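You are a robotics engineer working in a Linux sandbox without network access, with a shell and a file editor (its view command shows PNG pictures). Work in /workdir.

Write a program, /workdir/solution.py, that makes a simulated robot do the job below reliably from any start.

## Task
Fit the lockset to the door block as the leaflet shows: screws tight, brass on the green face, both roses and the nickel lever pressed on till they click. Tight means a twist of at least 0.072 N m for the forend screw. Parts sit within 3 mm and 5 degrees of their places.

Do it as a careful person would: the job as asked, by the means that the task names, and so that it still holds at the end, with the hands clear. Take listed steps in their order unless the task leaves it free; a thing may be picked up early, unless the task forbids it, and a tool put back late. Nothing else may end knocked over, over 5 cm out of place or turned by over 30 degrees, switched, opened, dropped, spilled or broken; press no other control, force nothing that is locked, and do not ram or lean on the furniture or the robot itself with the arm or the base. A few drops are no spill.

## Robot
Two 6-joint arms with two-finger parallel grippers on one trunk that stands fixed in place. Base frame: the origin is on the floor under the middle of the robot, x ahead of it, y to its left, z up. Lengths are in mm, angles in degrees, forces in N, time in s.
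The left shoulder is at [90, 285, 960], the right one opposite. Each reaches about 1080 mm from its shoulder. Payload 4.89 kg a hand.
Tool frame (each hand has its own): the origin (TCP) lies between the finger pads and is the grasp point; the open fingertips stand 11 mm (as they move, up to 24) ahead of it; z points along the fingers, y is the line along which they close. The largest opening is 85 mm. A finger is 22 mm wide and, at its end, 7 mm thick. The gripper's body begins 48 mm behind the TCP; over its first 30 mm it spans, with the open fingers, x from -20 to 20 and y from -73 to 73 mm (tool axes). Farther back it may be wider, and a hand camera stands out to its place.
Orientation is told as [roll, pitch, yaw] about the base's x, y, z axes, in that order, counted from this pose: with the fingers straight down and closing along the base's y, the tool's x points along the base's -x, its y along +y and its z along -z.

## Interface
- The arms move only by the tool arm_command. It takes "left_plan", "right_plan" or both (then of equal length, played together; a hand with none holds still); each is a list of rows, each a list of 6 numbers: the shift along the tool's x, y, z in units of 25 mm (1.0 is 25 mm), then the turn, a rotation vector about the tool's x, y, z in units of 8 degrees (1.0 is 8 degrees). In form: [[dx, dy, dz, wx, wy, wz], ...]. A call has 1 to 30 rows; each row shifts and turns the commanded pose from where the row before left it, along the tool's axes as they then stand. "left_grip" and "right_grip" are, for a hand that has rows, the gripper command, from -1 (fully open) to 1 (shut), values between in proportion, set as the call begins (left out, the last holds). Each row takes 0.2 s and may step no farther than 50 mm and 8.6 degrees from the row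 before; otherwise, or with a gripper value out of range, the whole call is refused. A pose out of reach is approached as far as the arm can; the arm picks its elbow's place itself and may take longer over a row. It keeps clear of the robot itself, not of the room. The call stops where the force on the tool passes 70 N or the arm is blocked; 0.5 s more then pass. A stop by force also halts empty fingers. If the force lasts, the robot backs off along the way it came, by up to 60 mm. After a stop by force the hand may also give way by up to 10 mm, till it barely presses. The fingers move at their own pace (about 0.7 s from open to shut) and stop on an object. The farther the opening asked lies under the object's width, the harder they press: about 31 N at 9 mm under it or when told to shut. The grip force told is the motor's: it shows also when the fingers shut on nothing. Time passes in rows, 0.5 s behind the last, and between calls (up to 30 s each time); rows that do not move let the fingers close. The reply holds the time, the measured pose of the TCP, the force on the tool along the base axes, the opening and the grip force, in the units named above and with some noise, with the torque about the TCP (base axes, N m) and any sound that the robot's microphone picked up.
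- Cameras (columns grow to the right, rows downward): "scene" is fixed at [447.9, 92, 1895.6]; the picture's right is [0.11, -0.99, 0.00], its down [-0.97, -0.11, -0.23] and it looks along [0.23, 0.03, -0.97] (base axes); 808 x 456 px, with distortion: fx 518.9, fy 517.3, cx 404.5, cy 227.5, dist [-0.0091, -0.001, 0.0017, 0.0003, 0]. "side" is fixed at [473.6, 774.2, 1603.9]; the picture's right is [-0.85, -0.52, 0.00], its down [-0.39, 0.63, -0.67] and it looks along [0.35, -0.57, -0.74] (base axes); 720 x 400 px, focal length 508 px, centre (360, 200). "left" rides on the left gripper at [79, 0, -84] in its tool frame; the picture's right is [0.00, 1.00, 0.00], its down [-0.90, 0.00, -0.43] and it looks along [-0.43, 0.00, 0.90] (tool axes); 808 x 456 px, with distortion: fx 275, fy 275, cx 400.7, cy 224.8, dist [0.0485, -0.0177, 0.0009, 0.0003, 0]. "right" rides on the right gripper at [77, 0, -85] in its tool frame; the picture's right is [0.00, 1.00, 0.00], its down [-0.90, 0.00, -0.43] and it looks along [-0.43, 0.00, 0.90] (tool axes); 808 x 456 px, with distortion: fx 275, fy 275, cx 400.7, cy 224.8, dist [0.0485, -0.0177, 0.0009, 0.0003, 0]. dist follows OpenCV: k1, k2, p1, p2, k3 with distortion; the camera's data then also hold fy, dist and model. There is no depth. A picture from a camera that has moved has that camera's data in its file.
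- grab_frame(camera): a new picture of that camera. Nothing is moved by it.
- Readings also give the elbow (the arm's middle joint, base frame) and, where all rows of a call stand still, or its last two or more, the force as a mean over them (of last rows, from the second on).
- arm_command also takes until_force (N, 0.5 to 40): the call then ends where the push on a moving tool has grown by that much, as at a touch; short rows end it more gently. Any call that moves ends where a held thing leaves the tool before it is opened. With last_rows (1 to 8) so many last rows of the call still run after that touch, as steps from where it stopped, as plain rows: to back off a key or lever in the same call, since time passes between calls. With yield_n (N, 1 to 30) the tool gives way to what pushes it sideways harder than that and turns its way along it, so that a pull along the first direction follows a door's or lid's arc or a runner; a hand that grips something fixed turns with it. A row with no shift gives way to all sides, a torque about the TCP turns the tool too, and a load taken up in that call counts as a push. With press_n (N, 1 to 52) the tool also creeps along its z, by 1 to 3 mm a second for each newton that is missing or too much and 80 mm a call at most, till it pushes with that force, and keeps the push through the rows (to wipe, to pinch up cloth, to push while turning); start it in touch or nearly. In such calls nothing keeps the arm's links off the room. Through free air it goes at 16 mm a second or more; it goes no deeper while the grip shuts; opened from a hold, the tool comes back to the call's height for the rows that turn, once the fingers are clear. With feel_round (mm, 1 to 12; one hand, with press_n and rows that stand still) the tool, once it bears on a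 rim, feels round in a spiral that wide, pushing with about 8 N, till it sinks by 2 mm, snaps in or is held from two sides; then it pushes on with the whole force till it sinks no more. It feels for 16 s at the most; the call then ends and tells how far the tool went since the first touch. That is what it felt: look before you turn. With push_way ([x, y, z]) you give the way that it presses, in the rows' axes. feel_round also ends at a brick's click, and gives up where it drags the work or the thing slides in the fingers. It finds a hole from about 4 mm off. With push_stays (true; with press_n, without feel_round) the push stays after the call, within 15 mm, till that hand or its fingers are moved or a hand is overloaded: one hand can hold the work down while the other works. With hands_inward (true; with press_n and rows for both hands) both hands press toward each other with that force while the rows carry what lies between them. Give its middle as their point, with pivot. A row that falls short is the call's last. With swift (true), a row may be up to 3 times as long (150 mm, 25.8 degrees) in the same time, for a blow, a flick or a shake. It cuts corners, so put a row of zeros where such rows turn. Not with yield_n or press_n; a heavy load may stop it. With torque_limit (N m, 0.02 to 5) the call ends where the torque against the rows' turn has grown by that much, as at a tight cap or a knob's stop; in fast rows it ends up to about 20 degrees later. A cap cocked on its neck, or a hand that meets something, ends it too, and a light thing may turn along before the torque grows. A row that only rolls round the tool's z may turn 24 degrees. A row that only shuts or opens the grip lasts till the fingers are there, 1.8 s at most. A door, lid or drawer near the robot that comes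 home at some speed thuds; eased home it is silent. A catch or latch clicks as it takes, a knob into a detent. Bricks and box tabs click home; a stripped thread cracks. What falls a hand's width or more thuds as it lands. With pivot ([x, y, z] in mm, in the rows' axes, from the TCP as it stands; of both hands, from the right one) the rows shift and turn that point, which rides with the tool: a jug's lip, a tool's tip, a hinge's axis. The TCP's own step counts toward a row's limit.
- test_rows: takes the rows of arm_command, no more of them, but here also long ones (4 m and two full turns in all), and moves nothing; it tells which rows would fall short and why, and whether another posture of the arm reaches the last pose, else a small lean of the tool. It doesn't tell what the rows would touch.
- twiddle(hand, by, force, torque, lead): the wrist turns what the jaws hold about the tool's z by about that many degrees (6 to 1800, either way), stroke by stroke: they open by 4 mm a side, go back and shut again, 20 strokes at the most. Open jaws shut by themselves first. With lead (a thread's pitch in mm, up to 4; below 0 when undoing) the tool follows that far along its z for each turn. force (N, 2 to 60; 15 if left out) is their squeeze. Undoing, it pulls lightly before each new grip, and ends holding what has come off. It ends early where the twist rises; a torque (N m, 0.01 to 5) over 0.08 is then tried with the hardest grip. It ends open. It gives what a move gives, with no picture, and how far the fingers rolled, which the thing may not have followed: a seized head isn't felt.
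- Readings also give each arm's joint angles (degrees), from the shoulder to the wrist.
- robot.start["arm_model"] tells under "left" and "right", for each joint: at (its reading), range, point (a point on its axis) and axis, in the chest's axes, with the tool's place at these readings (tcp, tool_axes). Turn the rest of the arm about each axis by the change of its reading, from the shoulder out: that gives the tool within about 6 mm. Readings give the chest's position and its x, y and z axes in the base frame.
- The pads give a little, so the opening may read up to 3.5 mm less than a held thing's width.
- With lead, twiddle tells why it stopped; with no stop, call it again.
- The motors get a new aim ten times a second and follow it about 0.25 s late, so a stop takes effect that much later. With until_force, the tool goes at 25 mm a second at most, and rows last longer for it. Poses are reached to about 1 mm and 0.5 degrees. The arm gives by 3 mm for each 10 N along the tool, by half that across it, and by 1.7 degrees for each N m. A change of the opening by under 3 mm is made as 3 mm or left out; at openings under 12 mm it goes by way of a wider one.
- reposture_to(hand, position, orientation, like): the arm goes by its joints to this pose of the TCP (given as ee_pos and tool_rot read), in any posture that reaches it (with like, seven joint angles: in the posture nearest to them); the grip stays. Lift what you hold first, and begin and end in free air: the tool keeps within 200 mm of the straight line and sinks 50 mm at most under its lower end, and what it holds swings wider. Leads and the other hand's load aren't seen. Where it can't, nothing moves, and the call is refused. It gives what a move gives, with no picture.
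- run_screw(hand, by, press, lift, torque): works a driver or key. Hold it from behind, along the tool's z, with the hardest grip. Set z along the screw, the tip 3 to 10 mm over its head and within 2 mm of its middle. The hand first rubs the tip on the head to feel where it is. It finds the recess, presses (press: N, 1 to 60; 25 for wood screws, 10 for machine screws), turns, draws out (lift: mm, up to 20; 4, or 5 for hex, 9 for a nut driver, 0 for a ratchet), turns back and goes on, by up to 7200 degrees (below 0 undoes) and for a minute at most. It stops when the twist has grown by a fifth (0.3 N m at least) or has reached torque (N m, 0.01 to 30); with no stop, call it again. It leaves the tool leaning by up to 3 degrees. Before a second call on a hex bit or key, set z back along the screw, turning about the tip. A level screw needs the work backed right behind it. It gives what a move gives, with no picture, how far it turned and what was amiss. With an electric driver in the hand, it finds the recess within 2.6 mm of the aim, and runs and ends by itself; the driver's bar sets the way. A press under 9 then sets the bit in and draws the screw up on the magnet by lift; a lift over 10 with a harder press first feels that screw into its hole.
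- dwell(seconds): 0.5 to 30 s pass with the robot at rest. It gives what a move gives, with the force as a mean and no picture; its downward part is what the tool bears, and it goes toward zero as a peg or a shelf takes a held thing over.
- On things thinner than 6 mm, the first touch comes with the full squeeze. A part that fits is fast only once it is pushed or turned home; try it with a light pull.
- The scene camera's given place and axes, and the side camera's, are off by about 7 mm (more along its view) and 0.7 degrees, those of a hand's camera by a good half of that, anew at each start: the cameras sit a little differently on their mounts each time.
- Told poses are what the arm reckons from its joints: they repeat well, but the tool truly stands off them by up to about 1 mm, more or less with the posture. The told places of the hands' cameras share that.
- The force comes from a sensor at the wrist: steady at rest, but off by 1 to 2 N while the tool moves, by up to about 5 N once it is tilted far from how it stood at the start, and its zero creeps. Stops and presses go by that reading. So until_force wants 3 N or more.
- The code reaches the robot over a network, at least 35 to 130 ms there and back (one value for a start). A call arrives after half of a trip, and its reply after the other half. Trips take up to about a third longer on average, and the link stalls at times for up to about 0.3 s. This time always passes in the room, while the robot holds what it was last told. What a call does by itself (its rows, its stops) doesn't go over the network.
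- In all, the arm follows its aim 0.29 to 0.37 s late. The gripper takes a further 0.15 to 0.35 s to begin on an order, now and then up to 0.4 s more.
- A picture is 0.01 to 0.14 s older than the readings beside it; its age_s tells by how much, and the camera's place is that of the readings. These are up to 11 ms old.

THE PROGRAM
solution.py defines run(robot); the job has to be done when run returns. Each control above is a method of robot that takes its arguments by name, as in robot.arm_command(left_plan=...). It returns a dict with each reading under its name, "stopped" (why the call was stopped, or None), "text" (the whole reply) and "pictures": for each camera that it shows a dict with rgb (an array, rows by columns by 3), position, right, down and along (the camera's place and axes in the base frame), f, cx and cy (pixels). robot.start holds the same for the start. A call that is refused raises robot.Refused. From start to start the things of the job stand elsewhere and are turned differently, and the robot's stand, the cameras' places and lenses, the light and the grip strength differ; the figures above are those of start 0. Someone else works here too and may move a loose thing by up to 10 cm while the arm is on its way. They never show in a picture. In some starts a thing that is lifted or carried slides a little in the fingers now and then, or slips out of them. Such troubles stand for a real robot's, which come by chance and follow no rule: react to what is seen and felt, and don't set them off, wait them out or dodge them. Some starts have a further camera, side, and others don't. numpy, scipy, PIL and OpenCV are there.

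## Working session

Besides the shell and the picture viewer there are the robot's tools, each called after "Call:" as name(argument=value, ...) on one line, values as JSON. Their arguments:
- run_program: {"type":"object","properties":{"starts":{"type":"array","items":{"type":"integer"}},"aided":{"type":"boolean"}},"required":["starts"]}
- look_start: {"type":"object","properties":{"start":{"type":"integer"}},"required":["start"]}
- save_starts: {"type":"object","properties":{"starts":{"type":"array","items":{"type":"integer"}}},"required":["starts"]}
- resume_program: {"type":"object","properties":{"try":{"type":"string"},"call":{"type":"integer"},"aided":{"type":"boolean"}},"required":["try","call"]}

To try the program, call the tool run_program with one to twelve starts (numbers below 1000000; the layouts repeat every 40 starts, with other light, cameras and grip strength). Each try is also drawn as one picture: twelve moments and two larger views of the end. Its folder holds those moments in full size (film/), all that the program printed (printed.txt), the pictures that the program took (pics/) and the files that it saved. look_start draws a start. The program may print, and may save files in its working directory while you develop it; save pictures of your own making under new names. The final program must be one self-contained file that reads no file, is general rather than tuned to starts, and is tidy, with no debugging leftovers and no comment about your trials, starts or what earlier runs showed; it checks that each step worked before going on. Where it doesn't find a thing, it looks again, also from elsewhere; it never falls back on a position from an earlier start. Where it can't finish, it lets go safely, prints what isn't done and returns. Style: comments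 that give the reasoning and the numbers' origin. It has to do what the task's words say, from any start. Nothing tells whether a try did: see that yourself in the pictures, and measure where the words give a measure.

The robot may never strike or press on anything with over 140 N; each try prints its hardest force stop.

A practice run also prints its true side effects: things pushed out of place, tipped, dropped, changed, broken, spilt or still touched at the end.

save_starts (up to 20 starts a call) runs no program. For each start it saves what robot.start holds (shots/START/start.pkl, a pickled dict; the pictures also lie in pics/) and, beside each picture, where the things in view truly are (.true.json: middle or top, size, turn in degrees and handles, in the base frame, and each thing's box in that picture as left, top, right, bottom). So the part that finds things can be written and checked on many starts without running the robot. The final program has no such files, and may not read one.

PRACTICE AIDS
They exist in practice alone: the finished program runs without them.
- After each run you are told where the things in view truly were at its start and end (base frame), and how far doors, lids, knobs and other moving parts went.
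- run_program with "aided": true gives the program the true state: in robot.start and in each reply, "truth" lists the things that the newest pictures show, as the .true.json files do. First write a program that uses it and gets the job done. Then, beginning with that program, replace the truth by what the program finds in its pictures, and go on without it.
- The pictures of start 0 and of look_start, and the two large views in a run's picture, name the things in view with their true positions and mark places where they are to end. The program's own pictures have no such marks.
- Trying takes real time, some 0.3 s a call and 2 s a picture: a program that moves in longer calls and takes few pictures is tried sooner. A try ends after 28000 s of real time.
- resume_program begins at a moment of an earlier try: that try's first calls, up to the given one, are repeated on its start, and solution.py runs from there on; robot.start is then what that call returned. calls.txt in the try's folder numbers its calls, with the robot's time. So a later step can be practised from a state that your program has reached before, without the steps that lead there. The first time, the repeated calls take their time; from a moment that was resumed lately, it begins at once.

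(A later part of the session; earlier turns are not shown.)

```bash
cd /workdir; cat src/p4_motion.py
```

```text
# ---------------------------------------------------------------------------
# Moving without touching anything.
# ---------------------------------------------------------------------------

# The trunk and the beam that bears the arms, and the table as an endless slab.
FIXED = [bar((0, 0, 0), (0, 0, 1050), 400), box((-150, 180), (-500, 500), (700, 900)),
         box((250, 3000), (-3000, 3000), (0, TABLE))]
JOINT_COST = np.array([1.6, 1.6, 1.2, 0.8, 0.8, 0.5])  # about how far a degree moves things


def arm_balls(hand, joints, tool_balls):
    """Centres (for each row of joints) and radii of the balls of an arm and its hand."""
    points, tool = forward(hand, joints)
    return (np.concatenate([LINK_WEIGHTS @ points, carry(tool, tool_balls[:, :3])], 1),
            np.r_[LINK_RADII + 8, tool_balls[:, 3]])


class Space:
    """What one arm, with these balls riding on its tool, has to keep clear of."""

    def __init__(self, hand, tool_balls, solids, other=None):
        self.hand, self.tool_balls, self.solids, self.other = hand, tool_balls, Solids(solids), other

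    def clearance(self, joints, grasping=False):
        """The narrowest gap for each row of joint angles; negative where it touches.

        In a grasp the fingers are placed far more exactly than the rest, so their gaps
        then count several times over, and those of the links less than half.
        """
        centres, radii = arm_balls(self.hand, joints, self.tool_balls)
        first = 7  # the upper arm stays far from everything but the other arm
        gaps = self.solids.distance(centres[:, first:]) - radii[first:]
        riding = len(LINK_RADII)
        if grasping:
            links, fingers, _ = np.split(gaps, [riding - first, riding - first + FINGER_BALLS], axis=1)
            links[links > 0] *= 0.4
            fingers *= 10
        gap = gaps.min(1)
        own = np.linalg.norm(centres[:, riding:, None] - centres[:, None, 2:LONG_LINKS:2], axis=-1)
        gap = np.minimum(gap, (own - radii[riding:, None] - radii[2:LONG_LINKS:2]).min((1, 2)) + 10)
        if self.other is not None:
            between = cdist(centres.reshape(-1, 3), self.other[:, :3]) - self.other[:, 3]
            gap = np.minimum(gap, (between.min(1).reshape(len(centres), -1) - radii).min(1))
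        return gap

    def route(self, start, goal, known, over=None):
        """Joint angles to pass through from start to goal, or None.

        The shortest way through a cloud of postures, the known ones among them, is sought,
        and its legs are only tested when they come up.  The berth narrows toward the two
        ends as far as these themselves are hemmed in.  If over is a box, the tool stays
        in it, or as near to it as at the ends.
        """
        ends = np.array([start, goal])
        end_gap, end_tool = self.clearance(ends), forward(self.hand, ends)[1]
        over = over and Solids([over])

        def free(joints, berth):
            places = forward(self.hand, joints)[1][:, :3, 3]
            away = cdist(places, end_tool[:, :3, 3])
            clear = self.clearance(joints) >= np.minimum(berth, (end_gap - 1.5 + berth / 120 * away).min(1))
            return clear & (not over or over.distance(places) < max(0, *over.distance(end_tool[:, :3, 3]) + 10))

        def leg_free(a, b, berth):
            count = math.ceil(np.abs((b - a) * JOINT_COST).max() * 9 / berth) + 2
            return free(np.linspace(a, b, count), berth).all()

        if leg_free(start, goal, 18):
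            return ends
        rng = np.random.default_rng(0)
        lifted = joints_for(self.hand, np.array([
            shift(-inward, 0, up) @ tool @ shift(0, 0, -back) for tool in end_tool
            for up, back, inward in ((0, 50, 0), (0, 110, 0), (60, 0, 0), (60, 50, 20), (130, 0, 30),
                                     (130, 60, 60), (220, 40, 120), (60, 120, 100))]))
        for spread, berth in ((12, 18), (30, 18), (16, 10), (24, 10)):
            between = start + rng.uniform(-0.1, 1.1, (150, 6)) * (goal - start) + rng.normal(0, spread, (150, 6))
            by_the_ends = np.repeat(ends, 30, 0) + rng.normal(0, spread / 2, (60, 6))
            nodes = np.r_[known, lifted, between - [0, 10, 0, 0, 0, 0], by_the_ends]
            nodes = nodes[leeway(nodes) > 0]
            nodes = np.r_[ends, nodes[free(nodes, berth)]]
            cost = cdist(nodes * JOINT_COST, nodes * JOINT_COST) + 3
            tested = set()
            for _ in range(400):
                length, before = dijkstra(cost, indices=0, return_predecessors=True)
                if not np.isfinite(length[1]):
                    break
                path = [1]
                while path[0]:
                    path.insert(0, before[path[0]])
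                for a, b in zip(path, path[1:]):
                    if (a, b) not in tested and not leg_free(nodes[a], nodes[b], berth):
                        cost[a, b] = cost[b, a] = 0
                        break
                    tested.add((a, b))
                else:
                    return nodes[path]
        return None


class Arms:
    """The robot's controls, in poses."""

    def __init__(self, robot):
        self.robot, self.now = robot, robot.start
        self.snaps = 0    # how many snaps have been heard so far

    def call(self, control, **arguments):
        try:
            reply = getattr(self.robot, control)(**arguments)
        except self.robot.Refused as refusal:
            raise Trouble(f"the robot refused {control}: {refusal}") from refusal
        self.now = {**self.now, **reply}
        self.snaps += any(sound in str(reply.get("heard")) for sound in ("snap", "click"))
        return reply

    def tool(self, hand):
        pose = shift(self.now[hand + "_ee_pos"])
        pose[:3, :3] = Rotation.from_euler("xyz", self.now[hand + "_tool_rot"], degrees=True).as_matrix() @ TOOL_DOWN
        return pose

    def joints(self, hand):
        return np.delete(np.array(self.now[hand + "_joint angles"], float), 2)

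    def opening(self, hand):
        return self.now[hand + "_opening"]

    def play(self, hand, poses, opening=None, still=1, start=None, **options):
        """Send the tool through these poses, one row each.  Returns why it stopped, or None.

        Rows count from the commanded pose: start tells that pose where a load holds the tool off it.
        """
        poses = [self.tool(hand) if start is None else start, *poses]
        rows = [(step_of(inv(a) @ b) / [25, 25, 25, 8, 8, 8]).tolist() for a, b in zip(poses, poses[1:])]
        rows += [[0.0] * 6] * still
        if opening is not None:
            options[hand + "_grip"] = float(np.clip(1 - 2 * opening / 85, -1, 1))
        for first in range(0, len(rows), 30):
            reply = self.call("arm_command", **{hand + "_plan": rows[first:first + 30]}, **options)
            if reply["stopped"] or "out of reach" in reply["text"]:
                return reply["stopped"] or "out of reach"
        return None

    def grip(self, hand, opening):
        self.play(hand, [], opening)
        return self.opening(hand)

    def straight(self, hand, pose, step=20.0, **options):
        distance, angle = apart(self.tool(hand), pose)
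        count = max(1, math.ceil(distance / step), math.ceil(angle / 6))
        return self.play(hand, line(self.tool(hand), pose, count), **options)

    def settle(self, hand, pose, point=None, **options):
        """Go to a pose as exactly as can be.  Returns why the hand stopped, or None.

        The tool stands on a grid of about 1.1 mm and half a degree.  So a small error is
        only corrected in part, lest it hop to and fro; and what is left, square to the
        z axis of the pose point (in the tool's axes), is taken out there by a slight turn.
        """
        stopped = self.straight(hand, pose, 5.0, still=2, **options)
        for _ in range(3):
            if not stopped and apart(self.tool(hand), pose)[0] > 0.8:
                stopped = self.play(hand, line(self.tool(hand), pose, 5)[2:3], still=2, **options)
        for _ in range(2 * (point is not None)):
            error = carry(inv(self.tool(hand) @ point), (pose @ point)[:3, 3])[:2]
            if not stopped and np.linalg.norm(error) > 0.25:
                swing = np.cross(point[:3, 3], point[:3, :2].T) * math.pi / 180
                degrees = swing.T @ np.linalg.solve(swing @ swing.T + 0.02 * np.eye(2), error)
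                stopped = self.play(hand, [self.tool(hand) @ pose_of(np.r_[0 * Z, degrees])], still=2, **options)
        return stopped

    def press(self, hand, way, force, rows=8, **options):
        """Press along a way, given in the base frame."""
        return self.play(hand, [], still=rows, press_n=force, push_way=(way @ self.tool(hand)[:3, :3]).tolist(), **options)

    def follow(self, hand, path, opening=None):
        """Go through these joint angles, in rows as long as the robot takes them.

        The arm follows late, and would cut the corners if it did not pause at each.
        """
        poses = []
        start = joints_for(hand, self.tool(hand))
        for a, b in zip([start, *path[1:-1]], path[1:]):
            count = max(1, math.ceil(np.abs(b - a).max() / 8))
            while True:
                leg = forward(hand, np.linspace(a, b, count + 1))[1]
                steps = np.array([apart(p, q) for p, q in zip(leg, leg[1:])])
                excess = (steps / [45, 8]).max()
                if excess <= 1:
                    break
                count = math.ceil(count * excess)
            poses += [*leg[1:], leg[-1], leg[-1]]
        return self.play(hand, poses, opening, still=0)
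```

```bash
cd /workdir; cat src/p5_plan.py; cat tmp/rt.py; cat tmp/rt2.py; cat tmp/ed.py
```

```text
# ---------------------------------------------------------------------------
# Choosing hands and grasps.  A pose's "ease" is the smaller of the degrees left
# to a joint's end and a like figure for the gap to the nearest obstacle.
# ---------------------------------------------------------------------------

EASY = 22.0       # more ease than this is no better
NO_WAY = -99.0
BACK = 40.0       # how far behind a grasp the straight approach begins
AHEAD = 10.0      # how far before its stroke a part is brought to the door
OVER_TABLE = box((-130, 300), (-560, 560), (-DOOR_HEIGHT, 170))   # in the door's axes
PARKED = {hand: frame((430, side * 520, 1090), -Z, -X) for hand, side in zip(HANDS, (1, -1))}


def yawed(degrees):
    return Rotation.from_rotvec(np.outer(degrees, Z), degrees=True)


def gaps(shape, poses, solids):
    """How far a shape keeps from these solids at each of these poses."""
    balls = shape.balls[::1 + len(shape.balls) // 60]
    return (Solids(solids).distance(carry(poses, balls[:, :3])) - balls[:, 3]).min(-1)


class Cell(Arms):
    """The arms among the things on the table."""

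    def __init__(self, robot):
        super().__init__(robot)
        self.parts, self.furniture = make_parts(), make_furniture()
        self.door = None
        self.backing = None       # the hand that is pressing on something, and must stay
        self.unknown = 275.0      # how high the things stand that have not been found yet
        self.trails = {hand: self.joints(hand)[None] for hand in HANDS}   # the postures that each arm has come through
        self.rng = np.random.default_rng(1)

    def call(self, control, **arguments):
        """Any call may show that a hand has lost what it held: its fingers have then closed further."""
        reply = super().call(control, **arguments)
        for hand in HANDS:
            part = self.held(hand)
            if part and self.opening(hand) < (part.grasp.width - 4 if "left the tool" in str(reply["stopped"]) else 1.5):
                part.lose(self.where(part))
                raise Trouble(f"the {part.name} has slipped out of the {hand} hand")
        return reply

    def held(self, hand):
        return next((part for part in self.parts + self.furniture if part.hand == hand), None)

    def busy(self, hand):
        return hand == self.backing or self.held(hand) is not None

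    def where(self, part):
        return self.tool(part.hand) @ inv(part.grasp.pose) if part.hand else part.pose

    def things(self, but=None):
        """The solids of the door and of all that is known to be on the table or in a hand."""
        solids = [] if but is DOOR else DOOR.at(self.door @ shift(0, 0, -1))  # the forend lies sunk in it
        for part in self.parts + self.furniture:
            if part is not but and self.where(part) is not None and not (but is DOOR and part.fitted):
                solids += part.shape.at(self.where(part))
        return solids

    def solids(self, but=None, nor=None):
        """Everything that stands still.  What is not fast to the door counts 1.5 mm larger all round."""
        solids = list(FIXED)
        if self.unknown:
            solids.append(box((450, 1600), (-1200, 1200), (TABLE, TABLE + self.unknown)))
        if self.door is not None:
            solids += DOOR.at(self.door) + [s.at(self.door) for s in WALL]
        for part in self.parts + self.furniture:
            if part is not nor and part.pose is not None:
                solids += [s.grown(0 if part.fitted else 1.5) for s in part.shape.at(part.pose) if part is not but]
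                solids += DRIVERS.at(part.pose) * (part.shape is TOOL_BLOCK)
        return solids

    def riding(self, hand, opening=None):
        """The balls of a hand and of what it holds, in the tool's axes."""
        balls, part = hand_balls(self.opening(hand) if opening is None else opening), self.held(hand)
        if part:
            own = part.shape.balls
            balls = np.r_[balls, np.c_[carry(inv(part.grasp.pose), own[:, :3]), own[:, 3]]]
        return balls

    def bulk(self, hand, tool=None):
        """The balls of a whole arm, in the base frame: as it stands, or with its tool at this pose."""
        centres, radii = arm_balls(hand, self.joints(hand) if tool is None else joints_for(hand, tool), self.riding(hand))
        return np.c_[centres[0], radii]

    def move(self, hand, tool, opening=None):
        """Take a hand to a pose by a free way; the other one makes room if it can and must."""
        goal, other = joints_for(hand, tool), OTHER[hand]
        if leeway(goal) < -2:
            raise NoWay(f"a pose is out of the {hand} arm's reach")
        balls = self.riding(hand)
        if opening is not None:
            balls = np.r_[balls, hand_balls(opening)[:FINGER_BALLS + 12]]
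        while True:
            space = Space(hand, balls, self.solids(), self.bulk(other))
            # A part is carried low, and well inside the table's edge, wherever there is such a way.
            limits = [OVER_TABLE.at(self.door), None] if self.held(hand) else [None]
            paths = (space.route(self.joints(hand), goal, self.trails[hand], over)
                     for over in limits if space.clearance(goal)[0] > -7)
            path = next((path for path in paths if path is not None), None)
            if path is not None:
                break
            if self.busy(other) or self.parked(other) or tool is PARKED[hand]:
                raise NoWay(f"there is no free way for the {hand} hand")
            self.move(other, PARKED[other])
        self.trails[hand] = np.r_[self.trails[hand][-12:], path[1:]]
        stopped = self.follow(hand, path, opening)
        if stopped:
            raise Trouble(f"the {hand} hand was stopped on its way: {stopped}")

    def parked(self, hand):
        return apart(self.tool(hand), PARKED[hand])[0] < 30

    def park(self, hand):
        """Take a hand out of the way, if it is free to go."""
        if not self.parked(hand) and not self.busy(hand):
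            self.move(hand, PARKED[hand])

    def ease(self, hand, ways, opening, solids, other=None):
        """The ease of each of many ways; a way is a row of tool poses that are passed in turn."""
        joints = joints_for(hand, ways)
        ease = np.minimum(leeway(joints).min(1), EASY)
        ease[np.nan_to_num(np.abs(np.diff(joints, axis=1))).max((1, 2), initial=0) > 40] = NO_WAY
        space = Space(hand, hand_balls(opening), solids, other) if ease.max() > 0 else None
        for k in range(ways.shape[1]):
            left = np.flatnonzero(ease > 0)
            if len(left):
                gap = space.clearance(joints[left, k], grasping=True)
                ease[left] = np.minimum(ease[left], 6 + 2 * gap)
        return np.where(ease > 0, ease, NO_WAY)

    def pick_ease(self, hand, grasp, poses, solids):
        """The ease of taking a part in this grasp from each of these poses."""
        tools = poses @ grasp.pose
        ways = np.stack([tools @ shift(0, 0, -BACK), tools @ shift(0, 0, -BACK / 2), tools,
                         shift(0, 0, grasp.lift) @ tools], 1)
        return self.ease(hand, ways, grasp.opening, solids)

    def homes(self, part):
        """The poses at which a part is equally at home; a screw may go in turned any way, as a rose may."""
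        return self.door @ part.home @ (ROSE if part.shape is SCREW else part.shape).twins

    def fit_ease(self, hand, part, grasp, solids):
        """The ease of putting a held part home, for each of its twin poses there."""
        homes = self.homes(part)
        tools = [homes @ shift(0, 0, out) @ grasp.pose for out in np.linspace(part.stroke + AHEAD, part.short + 3, 3)]
        ways = np.stack(tools + [tools[-1] @ shift(0, 0, -BACK)], 1)
        return self.ease(hand, ways, grasp.opening, solids)

    def meeting(self, part, hands, grasps, solids):
        """The best pose at which a part may pass from a giver to a taker, with its ease.

        It is sought low over the table and well inside its edge, in case the part should fall.
        """
        places = np.random.default_rng(1).uniform((-150, -450, -120), (150, 450, 170), (4000, 3))
        poses = self.door @ poses_at(places, Rotation.random(len(places), random_state=1)) @ shift(-part.shape.middle)
        risk = 0.03 * (places[:, 2] + 120) + 0.06 * np.maximum(-70 - places[:, 0], 0)
        ways = [np.stack([poses @ g.pose, poses @ g.pose @ shift(0, 0, -BACK)], 1) for g in grasps]
        ease = np.minimum(np.min([leeway(joints_for(hand, way)).min(1) for hand, way in zip(hands, ways)], 0), EASY)
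        best = [k for k in np.argsort(risk - ease)[:100] if ease[k] > 0]
        if not best:
            return NO_WAY, None
        ease = np.min([self.ease(hand, way[best], g.opening, solids) for hand, way, g in zip(hands, ways, grasps)], 0)
        ease[gaps(part.shape, poses[best], solids) < 30] = NO_WAY
        for k, its_ease in sorted(zip(best, ease), key=lambda pair: risk[pair[0]] - pair[1])[:8]:
            bulks = [arm_balls(hand, joints_for(hand, way[k]), hand_balls(g.opening)) for hand, way, g in zip(hands, ways, grasps)]
            links = len(LINK_RADII)
            between = min((cdist(a[0][0, :links], b[0][back]) - a[1][:links, None] - b[1]).min()
                          for a, b in (bulks, bulks[::-1]) for back in (0, 1))
            if its_ease > 0 and between > 8:
                return its_ease - risk[k] / 2, poses[k]
        return NO_WAY, None

    @staticmethod
    @functools.cache
    def agree(a, b):
        """Whether two hands can hold a part in these grasps at once, and come and go."""
        for me, it in ((a, b), (b, a)):
            still, moving = hand_balls(it.width), hand_balls(me.opening)
            for back in (0, BACK / 2, BACK):
                between = cdist(carry(me.pose @ shift(0, 0, -back), moving[:, :3]), carry(it.pose, still[:, :3]))
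                if (between - moving[:, 3:] - still[:, 3]).min() < 3:
                    return False
        return True

    def picks(self, part, grasps, pose, solids):
        """For each hand and grasp that can take a part lying at pose: the ease, and the best twin of that pose."""
        picks, poses = {}, pose @ part.shape.twins
        for hand, grasp in itertools.product(HANDS, grasps):
            ease = self.pick_ease(hand, grasp, poses, solids)
            if ease.max() > 0:
                picks[hand, grasp] = ease.max(), poses[ease.argmax()]
        return picks

    def chain(self, part, pose=None):
        """The best row of (hand, grasp, pose) steps that ends in a grasp fit to put the part home.

        The first step takes it from where it lies, or would lie at pose, or else tells how
        it is held; each further one is a handover.  Returns the chain's worth, and the chain.
        """
        solids, grasps = self.solids(but=part), list(part.grasps)
        if part.hand and pose is None:
            first = {(part.hand, part.grasp): (EASY, self.where(part))}
            grasps.append(part.grasp)
        else:
            first = self.picks(part, grasps, part.pose if pose is None else pose, solids)
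        last = {(hand, grasp): self.fit_ease(hand, part, grasp, solids).max()
                for hand in part.fitters for grasp in grasps if grasp.fits}
        last = {step: ease for step, ease in last.items() if ease > 0}

        # Each handover is a chance to drop the part, and costs about half of all the ease there is.
        chains = [((a,), min(first[a][0], last[a])) for a in first if a in last]
        if max([ease for _, ease in chains], default=0) < EASY / 2 and part.shape is not SCREW:
            for a, c in itertools.product(first, last):
                ease = min(first[a][0], last[c])
                if c[1] is part.grasp:
                    continue
                if a[0] != c[0]:
                    chains += [((a, c), ease)] * self.agree(a[1], c[1])
                else:
                    chains += [((a, (OTHER[a[0]], b), c), ease) for b in part.grasps
                               if self.agree(a[1], b) and self.agree(b, c[1])]

        def worth(steps, ease):
            return ease - 10 * (len(steps) - 1) - sum(grasp.cost for _, grasp in steps)

        best, met = (-math.inf, None), {}
        for steps, ease in sorted(chains, key=lambda chain: -worth(*chain)):
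            if worth(steps, ease) <= best[0] + 2 or (len(met) > 25 and best[1]) or len(met) > 150:
                break
            poses = [first[steps[0]][1]]
            for a, b in zip(steps, steps[1:]):
                if ease > 0 and (a, b) not in met:
                    met[a, b] = self.meeting(part, (a[0], b[0]), (a[1], b[1]), solids)
                if ease > 0:
                    ease = min(ease, met[a, b][0])
                    poses.append(met[a, b][1])
            if ease > 0 and worth(steps, ease) > best[0]:
                best = worth(steps, ease), [(*step, pose) for step, pose in zip(steps, poses)]
        return best

    def places(self, part):
        """Free poses on the table at which a held part can be laid down, the easiest first."""
        count, solids = 1500, self.solids(but=part)
        spots = self.rng.uniform((-130, -420, -DOOR_HEIGHT), (150, 420, -DOOR_HEIGHT), (count, 3))
        poses = (self.door @ poses_at(spots, yawed(self.rng.uniform(0, 360, count))) @ self.rng.choice(part.rests, count)
                 @ self.rng.choice(part.shape.twins, count))
        room = gaps(part.shape, poses, self.things(but=part))
        poses, room = poses[room > 30], room[room > 30]
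        # It may hang askew, so that the fingers meet the table first; it is then let go a little above it.
        for above in (6, 12, 20):
            ease = self.pick_ease(part.hand, part.grasp, shift(0, 0, above) @ poses, solids)
            if ease.max() > 0:
                break
        return [poses[k] for k in np.argsort(-ease - np.minimum(room, 100) / 10) if ease[k] > 0]

    def presses(self, part, hand):
        """The easiest way for a hand to press a fitted part toward the door with its fingertips.

        Returns the ease, the tool's pose as it touches, and the fingers' opening.
        """
        if part.shape is ROSE:
            height, opening, rolls = ROSE_HEIGHT, 22, np.arange(0, 360, 15)   # on both sides of the hole
        elif part.shape is LOCK:
            height, opening, rolls = 0, 0, (0, 180)                           # between the bolts
        else:
            height, opening = 27 if part.shape is CYLINDER else 55.4, 0       # on the knob, or across the handle
            rolls = 0, 20, 40, 140, 160, 180, 200, 220, 320, 340
        grasps = [pinch((0, 0, height), turn(Z, roll)[:3, 1], -Z, tilt, 0, opening)
                  for roll in rolls for tilt in (-70, -58, -45, -30, -15, 0, 15, 30, 45, 58, 70)]
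        touches = self.door @ part.home @ np.array([grasp.pose for grasp in grasps])
        ways = np.stack([shift(part.pose[:3, 2] * out) @ touches for out in (2, 20, 38)], 1)
        other = self.bulk(OTHER[hand]) if self.busy(OTHER[hand]) else None
        ease = self.ease(hand, ways, opening, self.solids(but=part), other)
        best = (ease - [2 * grasp.cost for grasp in grasps]).argmax()
        return ease[best], touches[best], opening

    def shove(self, part, goals, cost):
        """The best way to slide a thing over the table to one of these poses: hand, tool pose and goal."""
        solids, things = self.solids(but=part), self.things(but=part)
        # It need not keep farther from the others than it is now.
        least = min(gaps(part.shape, part.pose[None], things)[0] - 1.5, 6)
        free = [k for k in np.argsort(cost)[:600] if gaps(part.shape, line(part.pose, goals[k], 5), things).min() > least]
        free = free[:15] + free[15::1 + len(free) // 50]
        best = -math.inf, None
        for hand, grasp, twin in itertools.product(HANDS, part.grasps, part.shape.twins) if free else ():
            ease = self.pick_ease(hand, grasp, (part.pose @ twin)[None], solids)[0]
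            if ease > 0:
                ease = np.minimum(ease, self.pick_ease(hand, grasp, goals[free] @ twin, solids))
                worth = np.where(ease > 0, np.minimum(ease, 14) - grasp.cost - cost[free], -np.inf)
                if worth.max() > best[0]:
                    best = worth.max(), (hand, grasp, twin, goals[free[worth.argmax()]])
        if best[1] is None:
            raise NoWay(f"the {part.name} cannot be slid")
        return best[1]

    def room_for(self, part, block):
        """Poses to which a block could be slid so that a hand gets at a part, and how far off each is."""
        picks = self.picks(part, part.grasps + part.nips, part.pose, self.solids(but=part, nor=block))
        own = Solids(block.shape.solids + DRIVERS.solids * (block.shape is TOOL_BLOCK))
        goals, cost = self.near(block.pose, 120, 800)
        free = np.zeros(len(goals), bool)
        for hand, grasp in sorted(picks, key=lambda pick: pick[1].cost - min(picks[pick][0], 14))[:30]:
            tools = picks[hand, grasp][1] @ grasp.pose @ np.array([np.eye(4), shift(0, 0, -BACK)])
            centres, radii = arm_balls(hand, joints_for(hand, tools), hand_balls(grasp.opening))
            free |= (own.distance(carry(inv(goals), np.concatenate(centres))) > np.tile(radii, 2) + 6).all(1)
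        return goals[free], cost[free]

    def sweep(self, part):
        """The solids that a part passes through on its way home."""
        return [s for out in np.arange(0, part.stroke + AHEAD + 8, 8) for s in part.shape.at(self.door @ part.home @ shift(0, 0, out))]

    def near(self, pose, most, count):
        """Many poses on the table round this one, and how far off each is: a degree counts as a millimetre."""
        steps = yawed(self.rng.uniform(0, 360, count)).apply(np.outer(self.rng.uniform(0, most, count), X))
        yaws = self.rng.uniform(-20, 20, count) * self.rng.uniform(0, 1, count)
        return shift(pose[:3, 3]) @ poses_at(steps, yawed(yaws)) @ shift(-pose[:3, 3]) @ pose, np.linalg.norm(steps, axis=1) + np.abs(yaws)
from nw import *
d,st,b=rebuild('071_start39',39)
def put(n,op):
    p=pic(d,n); settool(b,p.hand,p.told@inv(st['lenses'][p.hand]),op); print(n,p.hand,b.joints(p.hand).round(),b.tool(p.hand)[:3,3],b.tool(p.hand)[:3,2])
put(62,18.7); prev=b.joints('left'); put(65,18.7)
lev=b.parts[7]; lev.hand='right'; lev.pose=None; g=lev.grasps[0].but(inv(b.door@lev.home@shift(0,0,38))@b.tool('right')); lev.grasp=g
P=joints_for('left',PARKED['left'])
for n,m in ((66,67),):
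    put(n,85); put(m,18.7); a=b.joints('left')
    sp=Space('left',b.riding('left'),b.solids(),b.bulk('right'))
    print('gap',sp.clearance(np.array([a,P,prev])),leeway(a))
    print(sp.clearance(np.linspace(a,P,20)).round())
    r=None
    if r is not None:
        print([sp.clearance(np.linspace(u,v,30)).min().round(1) for u,v in zip(r,r[1:])]); print('back',sp.route(a,P,r))
print('----')
for n in (63,64,66):
    rs=d['shots'][n][2]; print(n,[x[0][:3,3].round() for x in rs[:5]],[x[0][:3,3].round() for x in rs[13:18]])
print([s.pose[:3,3].round() for s in arm_solids('left',b.joints('left'),b.tool('left'),85)[:5]],[s.pose[:3,3].round() for s in arm_solids('right',b.joints('right'),b.tool('right'),85)[:5]])
print(st['unknown'],[(p.name,p.pose is not None,p.fitted) for p in b.parts+b.furniture])
from nw import *
d,st,b=rebuild('071_start39',39)
def put(n,op):
    p=pic(d,n); settool(b,p.hand,p.told@inv(st['lenses'][p.hand]),op)
put(62,30); T=b.tool('left')
P=joints_for('left',PARKED['left'])
put(65,18.7); lev=b.parts[7]; lev.hand='right'; lev.pose=None; g=lev.grasps[0].but(inv(b.door@lev.home@shift(0,0,38))@b.tool('right')); lev.grasp=g
put(64,85); a=b.joints('left')
sp=Space('left',b.riding('left'),b.solids(),b.bulk('right'))
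for s0 in (joints_for('left',T),joints_for('left',T@shift(0,0,-40)),P):
    t=time.time(); r=sp.route(s0,a,s0[None]); print('in',None if r is None else r.round(),time.time()-t)
    if r is not None:
        print([sp.clearance(np.linspace(u,v,30)).min().round(1) for u,v in zip(r,r[1:])]); t=time.time(); q=sp.route(a,P,r); print('back',None if q is None else len(q),time.time()-t)
import re,os
os.chdir('/workdir/src')
def sub(f,a,b,n=1):
    s=open(f).read(); assert s.count(a)>=1,(f,a); open(f,'w').write(s.replace(a,b) if n==0 else s.replace(a,b,n))
def body(f,name,new):
    s=open(f).read(); m=re.search(r'^    def '+name+r'\(.*?(?=^    def |^    @|^\S|\Z)',s,re.S|re.M); assert m,name
    tail=re.search(r'\n*\Z',m.group(0)).group(0)
    open(f,'w').write(s[:m.start()]+(new.strip('\n')+tail if new else '')+s[m.end():])
P0,P1,P2,P3,P4,P5,P6,P7='p0_math.py p1_arm.py p2_parts.py p3_vision.py p4_motion.py p5_plan.py p6_eyes.py p7_job.py'.split()
```

```bash
cd /workdir; sed -n 1,290p src/p7_job.py
```

```text
# ---------------------------------------------------------------------------
# The job.
# ---------------------------------------------------------------------------

# Where a part catches on a rim, the aim is tried again this far off, in case of a steady error.
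NUDGES = [(0, 0), (0, 0), (0.7, 0), (-0.7, 0), (0, 0.7), (0, -0.7)]
SNAP_FORCE = 36.0    # the roses snap at about 20 N and the nickel lever at 27 N
HELD_FORCE = 24.0    # what a part can be pushed with before it slides between the pads
SCREW_TORQUE = 0.09  # the 0.072 N m asked for, plus twice the noise of the wrist's sensor
SCREW_LIMIT = 0.18   # a twist that the thread bears without harm
SCREW_LEAD = 0.8     # the head sinks by 5 mm in a good six turns
STROKE = 64.0        # degrees, in eight rows
SCREW_CLEAR = 22.0   # from a seated head, the fingertips are then clear of the bolts
HEAD_HEIGHT = 3.5    # a seated head over the door; the pads slip off its dome unless they reach 2.6 mm down
ROUND_HEAD = 14.0    # the opening in which the fingers go round a head


def stroke_about(head, lean):
    """The tool's poses in one clockwise stroke, with the shut fingertips on the screw's head whose axes these are.

    A longer stroke would bring a finger to the deadbolt.  The more the hand leans about its closing
    line, the nearer the head is to the pads' lower corner, where they reach farthest down its side.
    """
    leaning = turn(Y, -lean) @ shift(-min(2 * lean, 9), 0, -fingertip(0))
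    return np.array([head @ turn(Z, angle) @ leaning for angle in np.linspace(-STROKE / 2, STROKE / 2, 9)])


def lowest(tool):
    """The height of the lowest corner of the fingertips as they go round a head."""
    return carry(tool, np.c_[CORNERS * (11, ROUND_HEAD / 2 + 7), np.full(4, fingertip(ROUND_HEAD))])[:, 2].min()


@contextlib.contextmanager
def trying(grasp):
    """A grasp that leads to trouble becomes less likely to be chosen again."""
    try:
        yield
    except Trouble:
        grasp.cost += 3
        raise


class Fitter(Eyes):
    """The steps of the job.  Each raises Trouble if it did not work, and leaves things so that it can be tried again."""

    def close_on(self, hand, part, grasp):
        """From just behind a grasp, go in and shut the fingers; come back if that goes amiss."""
        start, tool = self.tool(hand), self.where(part) @ grasp.pose
        self.straight(hand, tool @ shift(0, 0, 10 - BACK))
        if part.shape is SCREW:
            # The pads must reach within a millimetre of the table, so they feel for it.
            self.settle(hand, tool @ shift(0, 0, -8), until_force=6)
            if self.straight(hand, shift(0, 0, -3) @ tool, 2, until_force=4):
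                self.straight(hand, shift(0, 0, 0.5) @ self.tool(hand))
        else:
            self.straight(hand, tool, 5, until_force=7, still=2)
        if apart(self.tool(hand), tool)[0] < 3.5:
            least = 1.5 if part.shape is SCREW and not grasp.fits else grasp.width - 3.5
            if least < self.grip(hand, 0) < grasp.width + 3:
                return
            self.grip(hand, grasp.opening)
        self.straight(hand, start)
        raise Trouble(f"the {hand} hand got no proper hold of the {part.name}")

    def let_go(self, hand, grasp):
        self.grip(hand, grasp.opening)
        self.straight(hand, self.tool(hand) @ shift(0, 0, -BACK))

    def take(self, part, hand, grasp, pose):
        """Take hold of a lying thing.  Returns False if the last look shows it moved, so that a new plan is needed."""
        self.park(OTHER[hand])
        self.move(hand, pose @ grasp.pose @ shift(0, 0, -BACK), grasp.opening)
        part.pose, pictures = pose, [self.snap(hand)]
        self.review(pictures, but=part)
        seen = self.refit(part, pictures)
        if seen.share < FAINTLY:
            part.misses.append(pose)
            part.lose(pose)
            return False
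        part.pose = seen.pose
        distance, angle = apart(pose @ grasp.pose, seen.pose @ grasp.pose)
        if distance > 5 or angle > 8:
            return False
        try:
            self.close_on(hand, part, grasp)
        except Trouble:
            part.misses.append(pose)
            part.lose(pose)
            raise
        part.pose, part.hand, part.grasp, part.misses = None, hand, grasp.but(grasp.pose), []
        return True

    def pick_up(self, part, hand, grasp, pose):
        with trying(grasp):
            taken = self.take(part, hand, grasp, pose)
        if taken:
            self.straight(hand, shift(0, 0, grasp.lift) @ self.tool(hand), 12)

    def put(self, part, pose):
        """Lower a held thing to the table at this pose, and let go of it."""
        hand, grasp = part.hand, part.grasp
        self.straight(hand, shift(0, 0, -3) @ pose @ grasp.pose, 4, until_force=4)
        part.pose, part.hand = shift(*(self.where(part) - pose)[:2, 3], 0) @ pose, None
        self.let_go(hand, grasp)

    def lay_down(self, part, regrasp=True):
        """Lay a held part on a free spot; for a regrasp, on one from which it can be taken well."""
        poses = self.places(part)[:12]
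        if regrasp:
            poses.sort(key=lambda pose: -self.chain(part, pose)[0])
        self.park(OTHER[part.hand])
        for pose in poses:
            try:
                self.move(part.hand, shift(0, 0, 22) @ pose @ part.grasp.pose)
            except NoWay:
                continue
            return self.put(part, pose)
        raise Trouble(f"there is no place to lay the {part.name} down")

    def hand_over(self, part, taker, grasp, pose):
        giver = part.hand
        self.move(giver, pose @ part.grasp.pose)
        self.gauge(part, [self.snap(giver)])
        if self.agree(part.grasp, grasp):
            self.move(taker, self.where(part) @ grasp.pose @ shift(0, 0, -BACK), grasp.opening)
            self.gauge(part, [self.snap(giver), self.snap(taker)])
            self.close_on(taker, part, grasp)
            given, part.hand, part.grasp = part.grasp, taker, grasp.but(grasp.pose)
            self.let_go(giver, given)

    def stayed(self, part):
        """Whether a part that was lost at its hole has stayed in it."""
        if part.lost_at is None or np.linalg.norm(
                carry(inv(self.door @ part.home), part.lost_at)[:2] - part.shape.middle[:2]) > 15:
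            return False
        if part.shape is not SCREW:
            return self.inspect(part) is not None
        out = self.feel_head(*self.over_screw(part))
        if out > 7:   # one that lies across the hole comes to 5 mm
            part.pose, part.fitted = self.door @ part.home @ shift(0, 0, out), True
        return part.fitted

    def fetch(self, part):
        """Get a part into a hand, so held that it can be put home."""
        for _ in range(12):
            if self.where(part) is None and not self.stayed(part):
                self.find(part)
            if part.fitted:
                return
            chain = self.chain(part)[1]
            if not part.hand:
                step = chain[0] if chain else self.any_pick(part)
                if step:
                    self.pick_up(part, *step)
                else:
                    self.make_room(part)
            elif not chain:
                self.lay_down(part)
            elif len(chain) > 1:
                with trying(chain[1][1]):
                    self.hand_over(part, *chain[1])
            else:
                return
        raise Trouble(f"the {part.name} could not be taken in a way that lets it be fitted")

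    def any_pick(self, part):
        """The best way to take a part at all, to lay it down where there is more room; if need be, with less berth."""
        for less in (0, 3):
            picks = self.picks(part, part.grasps + part.nips, part.pose, [s.grown(-less) for s in self.solids(but=part)])
            if picks:
                hand, grasp = max(picks, key=lambda pick: min(picks[pick][0], 14) - pick[1].cost)
                return hand, grasp, picks[hand, grasp][1]
        return None

    def make_room(self, part):
        """Slide aside the block that keeps the hands from a part."""
        for block in self.furniture[2:0:-1]:
            if block.pose is not None:
                with contextlib.suppress(NoWay):
                    return self.slide(block, *self.room_for(part, block))
        part.lose(part.pose)
        raise Trouble(f"no hand can get at the {part.name}")

    def present(self, part):
        """Bring a held part before its hole.  Returns the twin of its home that the arm gets to best."""
        ease = self.fit_ease(part.hand, part, part.grasp, self.solids(but=part))
        if ease.max() <= 0:
            raise NoWay(f"the {part.name} is not so held that it can be put home")
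        homes = self.homes(part)
        home = homes[np.argmax(ease - [apart(home, self.where(part))[1] / 20 for home in homes])]
        self.move(part.hand, home @ shift(0, 0, part.stroke + AHEAD) @ part.grasp.pose)
        return home

    def aim(self, part):
        """Measure a held part against the door, seen from both hands.  Returns its home as its own arm reckons it."""
        hand, balls = part.hand, part.shape.balls
        lead = balls[balls[:, 2] - balls[:, 3] < (balls[:, 2] - balls[:, 3]).min() + 3, :3]
        points = np.r_[lead[::1 + len(lead) // 12], balls[::1 + len(balls) // 6, :3]]
        home = self.present(part)
        for _ in range(3):
            # One camera cannot tell how far away a thing is, so the other hand's looks from the side.
            thought = self.where(part)
            sight = unit(carry(thought, points).mean(0) - (self.tool(hand) @ self.lenses[hand])[:3, 3])
            try:
                pictures = [self.look([OTHER[hand]], carry(thought, points), 150, -0.3 * Z,
                                      across=[1.2 * sight, 0.9 * home[:3, 2]], but=part)]
            except NoWay:
                pictures = []
            pictures.append(self.snap(hand))
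            correction = [self.register(picture, part) for picture in pictures][-1]
            if not self.gauge(part, pictures, correction):
                raise Trouble(f"the {part.name} cannot be made out in the hand")
            distance, angle = apart(thought, self.where(part))
            self.park(OTHER[hand])
            home = self.present(part)
            if distance < 4 and angle < 4:
                break
        return inv(correction) @ home

    def push(self, part, home, force):
        """Push a held part along its way home, with this force at most.  Returns how far from home it stays."""
        # The arm gives by 0.3 mm a newton.  A screw only has to stand in its hole: it sinks on by itself.
        end = part.short if part.shape is SCREW else -1 - 0.3 * force
        way = carry(inv(home), self.where(part)[:3, 3])[2] - end
        self.straight(part.hand, shift(-way * home[:3, 2]) @ self.tool(part.hand), 4, until_force=force)
        return carry(inv(home), self.where(part)[:3, 3])[2]

    def insert(self, part):
        """Put a held part into its hole, and let go of it there."""
        hand, snaps, screw = part.hand, self.snaps, part.shape is SCREW
        enough = part.short + (5 if screw else 2)
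        for nudge in NUDGES:
            self.stop_backing()
            home = self.aim(part) @ shift(*nudge, 0)
            self.back(part)
            tip = inv(part.grasp.pose) @ shift(0, 0, -24) if screw else None
            self.settle(hand, home @ shift(0, 0, part.stroke) @ part.grasp.pose, tip, until_force=6)
            out = self.push(part, home, 4 if screw else 8)
            # A screw would only tip over between the pads; the others can feel their way in.
            for _ in range(0 if screw else 3):
                if out > enough:
                    self.press(hand, -home[:3, 2], 12, 4, feel_round=3)
                    before, out = out, self.push(part, home, 8)
                    if out > before - 1.5:
                        break
            if out < enough:
                break
            self.straight(hand, shift(home[:3, 2] * (part.stroke + AHEAD - out)) @ self.tool(hand), 10)
        else:
            raise Trouble(f"the {part.name} does not go in")
        if not screw:
            self.push(part, home, HELD_FORCE if part.short else 14)
            part.fast |= self.snaps > snaps
        part.pose, part.hand, part.fitted = self.door @ part.home @ shift(0, 0, 0 if part.fast else part.short), None, True
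        self.let_go(hand, part.grasp)

    def press_on(self, part, hand, force, **options):
        """Press a fitted part toward the door with the fingertips."""
        ease, touch, opening = self.presses(part, hand)
        if ease <= 0:
            raise NoWay(f"the {hand} hand cannot get at the {part.name} to press it")
        home = self.door @ part.home
        out = home[:3, 2]
        self.move(hand, shift(part.pose[:3, 3] - home[:3, 3] + 18 * out) @ touch, opening)
        self.straight(hand, shift(-4 * out) @ touch, 3, until_force=7)
        self.press(hand, -out, force, **options)

    def draw_back(self, hand, part):
        # A press leaves the commanded pose up to 18 mm deeper than the tool, so the first move falls short.
        away = shift(22 * part.pose[:3, 2]) @ self.tool(hand)
        for _ in range(2):
            self.straight(hand, away)

    def back(self, part):
        """The brass lever sits loose, and must be held against the nickel lever's push."""
        if part.shape is NICKEL_LEVER and not self.backing:
            hand = OTHER[part.fitters[0]]
            self.press_on(self.parts[6], hand, SNAP_FORCE + 4, push_stays=True)
            self.backing = hand

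    def stop_backing(self):
        hand, self.backing = self.backing, None
        if hand:
            self.draw_back(hand, self.parts[6])

    def press_home(self, part):
        """Press a fitted part home, and listen for its snap."""
        self.back(part)
```

```bash
cd /workdir; sed -n 290,560p src/p7_job.py
```

```text
        self.back(part)
        hand = max(part.fitters, key=lambda hand: self.presses(part, hand)[0])
        self.park(OTHER[hand])
        snaps = self.snaps
        self.press_on(part, hand, SNAP_FORCE if part.short else 15)
        part.fast |= self.snaps > snaps
        self.draw_back(hand, part)

    def over_screw(self, screw):
        """Bring a hand over a screw's hole.  Returns the hand, and its stroke about the seated head.

        The fingers close across the door, which keeps them off the bolts.  At the end of its reach
        the hand leans toward its shoulder instead.
        """
        top, along = (self.door @ screw.home)[:3, 3], self.door[:3, 0]
        for lean in np.arange(0, 12, 0.5):
            ways = []
            for hand in HANDS:
                inward = (ARM_BASE * (1, -1 if hand == "left" else 1, 1) - top) * (X + Y)
                stroke = stroke_about(frame(top, -Z, inward if lean else along * (along @ inward)), lean)
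                ways.append((leeway(joints_for(hand, shift(0, 0, SCREW_CLEAR) @ stroke)).min(), hand, stroke))
            ease, hand, stroke = max(ways, key=lambda way: way[0])
            if ease > 0:
                self.park(OTHER[hand])
                self.move(hand, shift(0, 0, SCREW_CLEAR) @ stroke[-1], 30)
                return hand, shift(top - carry(self.register(self.snap(hand), screw), top)) @ stroke
        raise NoWay(f"the {screw.name} is out of reach")

    def feel(self, hand, seat, opening, depth):
        """Lower the fingertips over a screw's hole until they touch something, by so much below seat at most."""
        self.grip(hand, opening)
        self.settle(hand, shift(0, 0, 12) @ seat, until_force=5)
        self.straight(hand, shift(0, 0, -depth) @ seat, 2, until_force=4)

    def feel_head(self, hand, stroke):
        """Returns how high a screw's head stands over its seat: -4 on the bare forend."""
        self.feel(hand, stroke[-1], 0, 4)
        out = (self.tool(hand) - stroke[-1])[2, 3]
        self.straight(hand, shift(0, 0, SCREW_CLEAR) @ stroke[-1])
        return out

    def feel_door(self, hand, stroke):
        """Returns the height of the door's edge beside a screw, and leaves the open fingers round its head."""
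        self.feel(hand, stroke[-1], ROUND_HEAD, HEAD_HEIGHT + 3)
        self.play(hand, [shift(0, 0, -1) @ self.tool(hand)], still=2)   # after the touch, the hand has given way
        door = lowest(self.tool(hand))
        found = abs(door - self.door[2, 3]) < 2.3
        self.straight(hand, shift(0, 0, 4 if found else SCREW_CLEAR) @ self.tool(hand))
        if not found:
            raise Trouble("the fingers do not get down round the screw's head")
        return door

    def hover(self, hand, pose, low, high):
        """Bring the tool over a pose, with its fingertips between two heights.

        A move of under a millimetre is left out or overdone, so it gets there in hops.
        """
        pose = shift(0, 0, (low + high) / 2 - lowest(pose)) @ pose
        for _ in range(10):
            tool = self.tool(hand)
            if low < lowest(tool) < high and np.linalg.norm((tool - pose)[:2, 3]) < 0.7 and apart(tool, pose)[1] < 1:
                break
            goal = line(tool, pose, 5)[2]
            self.play(hand, [shift(0, 0, 3) @ goal, goal], still=2)

    def centre(self, hand, stroke, at):
        """Move a stroke toward where the pinched head has drawn the tool from its pose with this index."""
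        closing = stroke[at, :3, 1] * (X + Y)
        stroke[:, :3, 3] += 0.7 * closing * (closing @ (self.tool(hand) - stroke[at])[:3, 3])

    def ratchet(self, hand, stroke, margin, count, torque, out=0.0):
        """Turn a screw between the fingers, in so many strokes at most.  Returns whether the twist rose so high.

        The fingertips must not rub on the door.  They keep a margin over it, and more while the head
        still stands out.  A mere roll keeps the tool's height; a leaning tool is lifted to turn back.
        """
        door, stopped = self.feel_door(hand, stroke), None
        lift = shift(0, 0, 0 if np.allclose(stroke[0, :3, 2], -Z) else 3)
        for done in range(count):
            if self.play(hand, [*lift @ stroke[::-1], stroke[0]], start=stroke[-1], until_force=15):
                break
            spare = max(out - 1.5 - SCREW_LEAD * done * STROKE / 360, 0)
            self.hover(hand, stroke[0], door + margin - 0.2, door + margin + 0.2 + spare)
            if not 7 < self.grip(hand, 0) < 11:
                break
            self.centre(hand, stroke, 0)
            stopped = self.play(hand, stroke[1:], start=stroke[0], torque_limit=torque)
            if stopped:
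                break
            if self.opening(hand) > 7:
                self.centre(hand, stroke, -1)
            self.grip(hand, ROUND_HEAD)
        stiff = "torque" in str(stopped) and self.opening(hand) > 7
        self.grip(hand, ROUND_HEAD)
        self.straight(hand, shift(0, 0, SCREW_CLEAR) @ self.tool(hand))
        return stiff

    def tighten(self, screw):
        """Run a screw in between the fingers until its head is down, and go on until its twist is felt to be enough."""
        hand, stroke = self.over_screw(screw)
        out = self.feel_head(hand, stroke)
        for margin in (0.5, 0.45, 0.35, 0.25, 0.2):
            if out > 1.3:
                self.ratchet(hand, stroke, margin, math.ceil(out / SCREW_LEAD * 360 / STROKE), SCREW_TORQUE, out)
                out = self.feel_head(hand, stroke)
            if -2 < out <= 1.3 and not screw.fast:
                # The pads slip at little more than the twist asked for, but each stroke gains a little even so.
                # After many such strokes, half the margin will do for a weak grip.
                self.ratchet(hand, stroke, margin, 16, SCREW_LIMIT)
                screw.fast = self.ratchet(hand, stroke, margin, 3, SCREW_TORQUE - 0.009 * (margin < 0.4))
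                out = self.feel_head(hand, stroke)
        screw.pose = self.door @ screw.home @ shift(0, 0, 0 if screw.fast else out)
        if out <= -2:
            screw.lose(screw.pose)
        if not screw.fast:
            raise Trouble(f"the {screw.name} " + ("does not get tight" if screw.fitted else "is not in its hole"))

    def fasten(self, part):
        """Get a part that sits in the door home and fast, and see that it is."""
        out, most = 0, 2.3 if part in self.parts[6:] else 1.5   # the levers have 1.5 mm of play between them
        for tries in range(4):
            if out > most or not part.fast:
                self.press_home(part)
            self.stop_backing()
            out = self.inspect(part)
            if out is None:
                part.lose(part.pose)
                raise Trouble(f"the {part.name} has not stayed in the door")
            # What is home and does not snap under three full presses has snapped before.
            part.fast |= tries > 1 and out < most - 0.5
            if part.fast and out < most:
                return
        raise Trouble(f"the {part.name} does not go home")

    def square(self, lever):
        """A lever has some 3 degrees of play on the spindle.  A pinch low on its handle leaves it hanging straight."""
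        grasps = [pinch((75, 0, 46), side * Y, -Z, tilt, 8, 18.7, spare=20, lift=0)
                  for side in (-1, 1) for tilt in range(-60, 61, 15)]
        picks = self.picks(lever, grasps, lever.pose, self.solids(but=lever))
        if picks:
            hand, grasp = max(picks, key=lambda pick: picks[pick][0])
            self.park(OTHER[hand])
            self.move(hand, lever.pose @ grasp.pose @ shift(0, 0, -BACK), grasp.opening)
            self.close_on(hand, lever, grasp)
            self.let_go(hand, grasp)

    def locate(self, thing):
        if thing.pose is not None:
            seen = self.refit(thing, [self.look_at(thing, thing.pose)])
            thing.pose = seen.pose
            if seen.share < LIKELY:
                thing.lose(seen.pose)
        if thing.pose is None:
            self.find(thing)

    def slide(self, thing, goals, cost):
        """Slide a thing over the table to one of these poses, barely lifted."""
        hand, grasp, twin, goal = self.shove(thing, goals, cost / 5)
        if self.take(thing, hand, grasp, thing.pose @ twin):
            thing.was = self.where(thing) if thing.was is None else thing.was
            self.straight(hand, shift(0, 0, 1.5) @ self.tool(hand))
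            self.straight(hand, shift(0, 0, 1.5) @ goal @ twin @ grasp.pose, 6, until_force=15)
            self.put(thing, shift(0, 0, -1.5) @ self.where(thing))
        self.locate(thing)

    def clear_way(self, part):
        """The brass lever's handle hangs down as it goes in, and the empty block may stand in its way."""
        block, sweep = self.furniture[2], self.sweep(part)
        if part.shape is not BRASS_LEVER or part.hand:
            return
        self.locate(block)
        for _ in range(5):
            if gaps(block.shape, block.pose[None], sweep)[0] > 3:
                return
            goals, cost = self.near(block.pose, 160, 3000)
            free = gaps(block.shape, goals, sweep) > 7
            self.slide(block, goals[free], cost[free])
        raise Trouble(f"the {block.name} stays in the {part.name}'s way")

    def put_back(self, block):
        """Slide a block back, unless it and all that is in it are well within the 5 cm and 30 degrees allowed."""
        for _ in range(4 * (block.was is not None)):
            self.locate(block)
            was = min(block.was @ block.shape.twins, key=lambda twin: apart(block.pose, twin)[1])
            if (np.max([apart(a.pose, b.pose) for a, b in zip(block.shape.at(block.pose), block.shape.at(was))], 0) < (40, 20)).all():
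                return
            self.slide(block, *self.near(was, 36, 600))

    def pair_screws(self):
        """The screws are alike: give each the hole that it is taken to more easily."""
        screws = self.parts[1:3]
        if all(screw.pose is not None and not screw.fitted for screw in screws):
            worths = []
            for _ in range(2):
                worths.append(sum(max(self.chain(screw)[0], -20) for screw in screws))
                screws[0].pose, screws[1].pose = screws[1].pose, screws[0].pose
            if worths[1] > worths[0]:
                screws[0].pose, screws[1].pose = screws[1].pose, screws[0].pose

    def fit_part(self, part):
        if part is self.parts[1]:
            self.pair_screws()
        if not part.fitted:
            self.clear_way(part)
            self.fetch(part)
        if not part.fitted:
            try:
                self.insert(part)
            except Trouble:
                if part.hand:   # after a second failure in one hold, it is taken anew
                    part.grasp.fits, part.grasp.failed = not part.grasp.failed, True
                raise
        if part.shape is not SCREW:
            self.fasten(part)
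        elif not part.fast:
            self.tighten(part)

    def persist(self, step, *arguments, tries=6):
        """Try a step until it works.  Returns whether it did."""
        for _ in range(tries):
            try:
                self.stop_backing()
                step(*arguments)
                return True
            except Trouble as trouble:
                print(f"Trouble: {trouble}.")
        return False

    def clear_hands(self):
        for hand in HANDS:
            if self.held(hand):
                self.lay_down(self.held(hand), regrasp=False)
        for hand in HANDS:
            self.park(hand)

    def work(self):
        """Do the job.  Returns the names of the parts that are not done."""
        to_do = list(self.parts)
        if self.persist(self.survey, tries=2):
            # The green face is the left one, so the left hand backs the brass lever.
            self.parts[7].fitters = ("right",)
            while to_do and self.persist(self.fit_part, to_do[0], tries=12):
                to_do.pop(0)
            self.persist(self.clear_hands, tries=3)
            if not to_do:
                self.persist(self.square, self.parts[7], tries=2)
            for block in self.furniture:
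                self.persist(self.put_back, block, tries=3)
            # Nothing but friction holds the cylinder, and the hands have been at work close by it.
            if not to_do and not self.persist(self.fit_part, self.parts[4]):
                to_do.append(self.parts[4])
        self.persist(self.clear_hands, tries=3)
        return [part.name for part in to_do]


def run(robot):
    left = Fitter(robot).work()
    print("Not done: " + ", ".join(left) + "." if left else "The lockset is fitted.")
```

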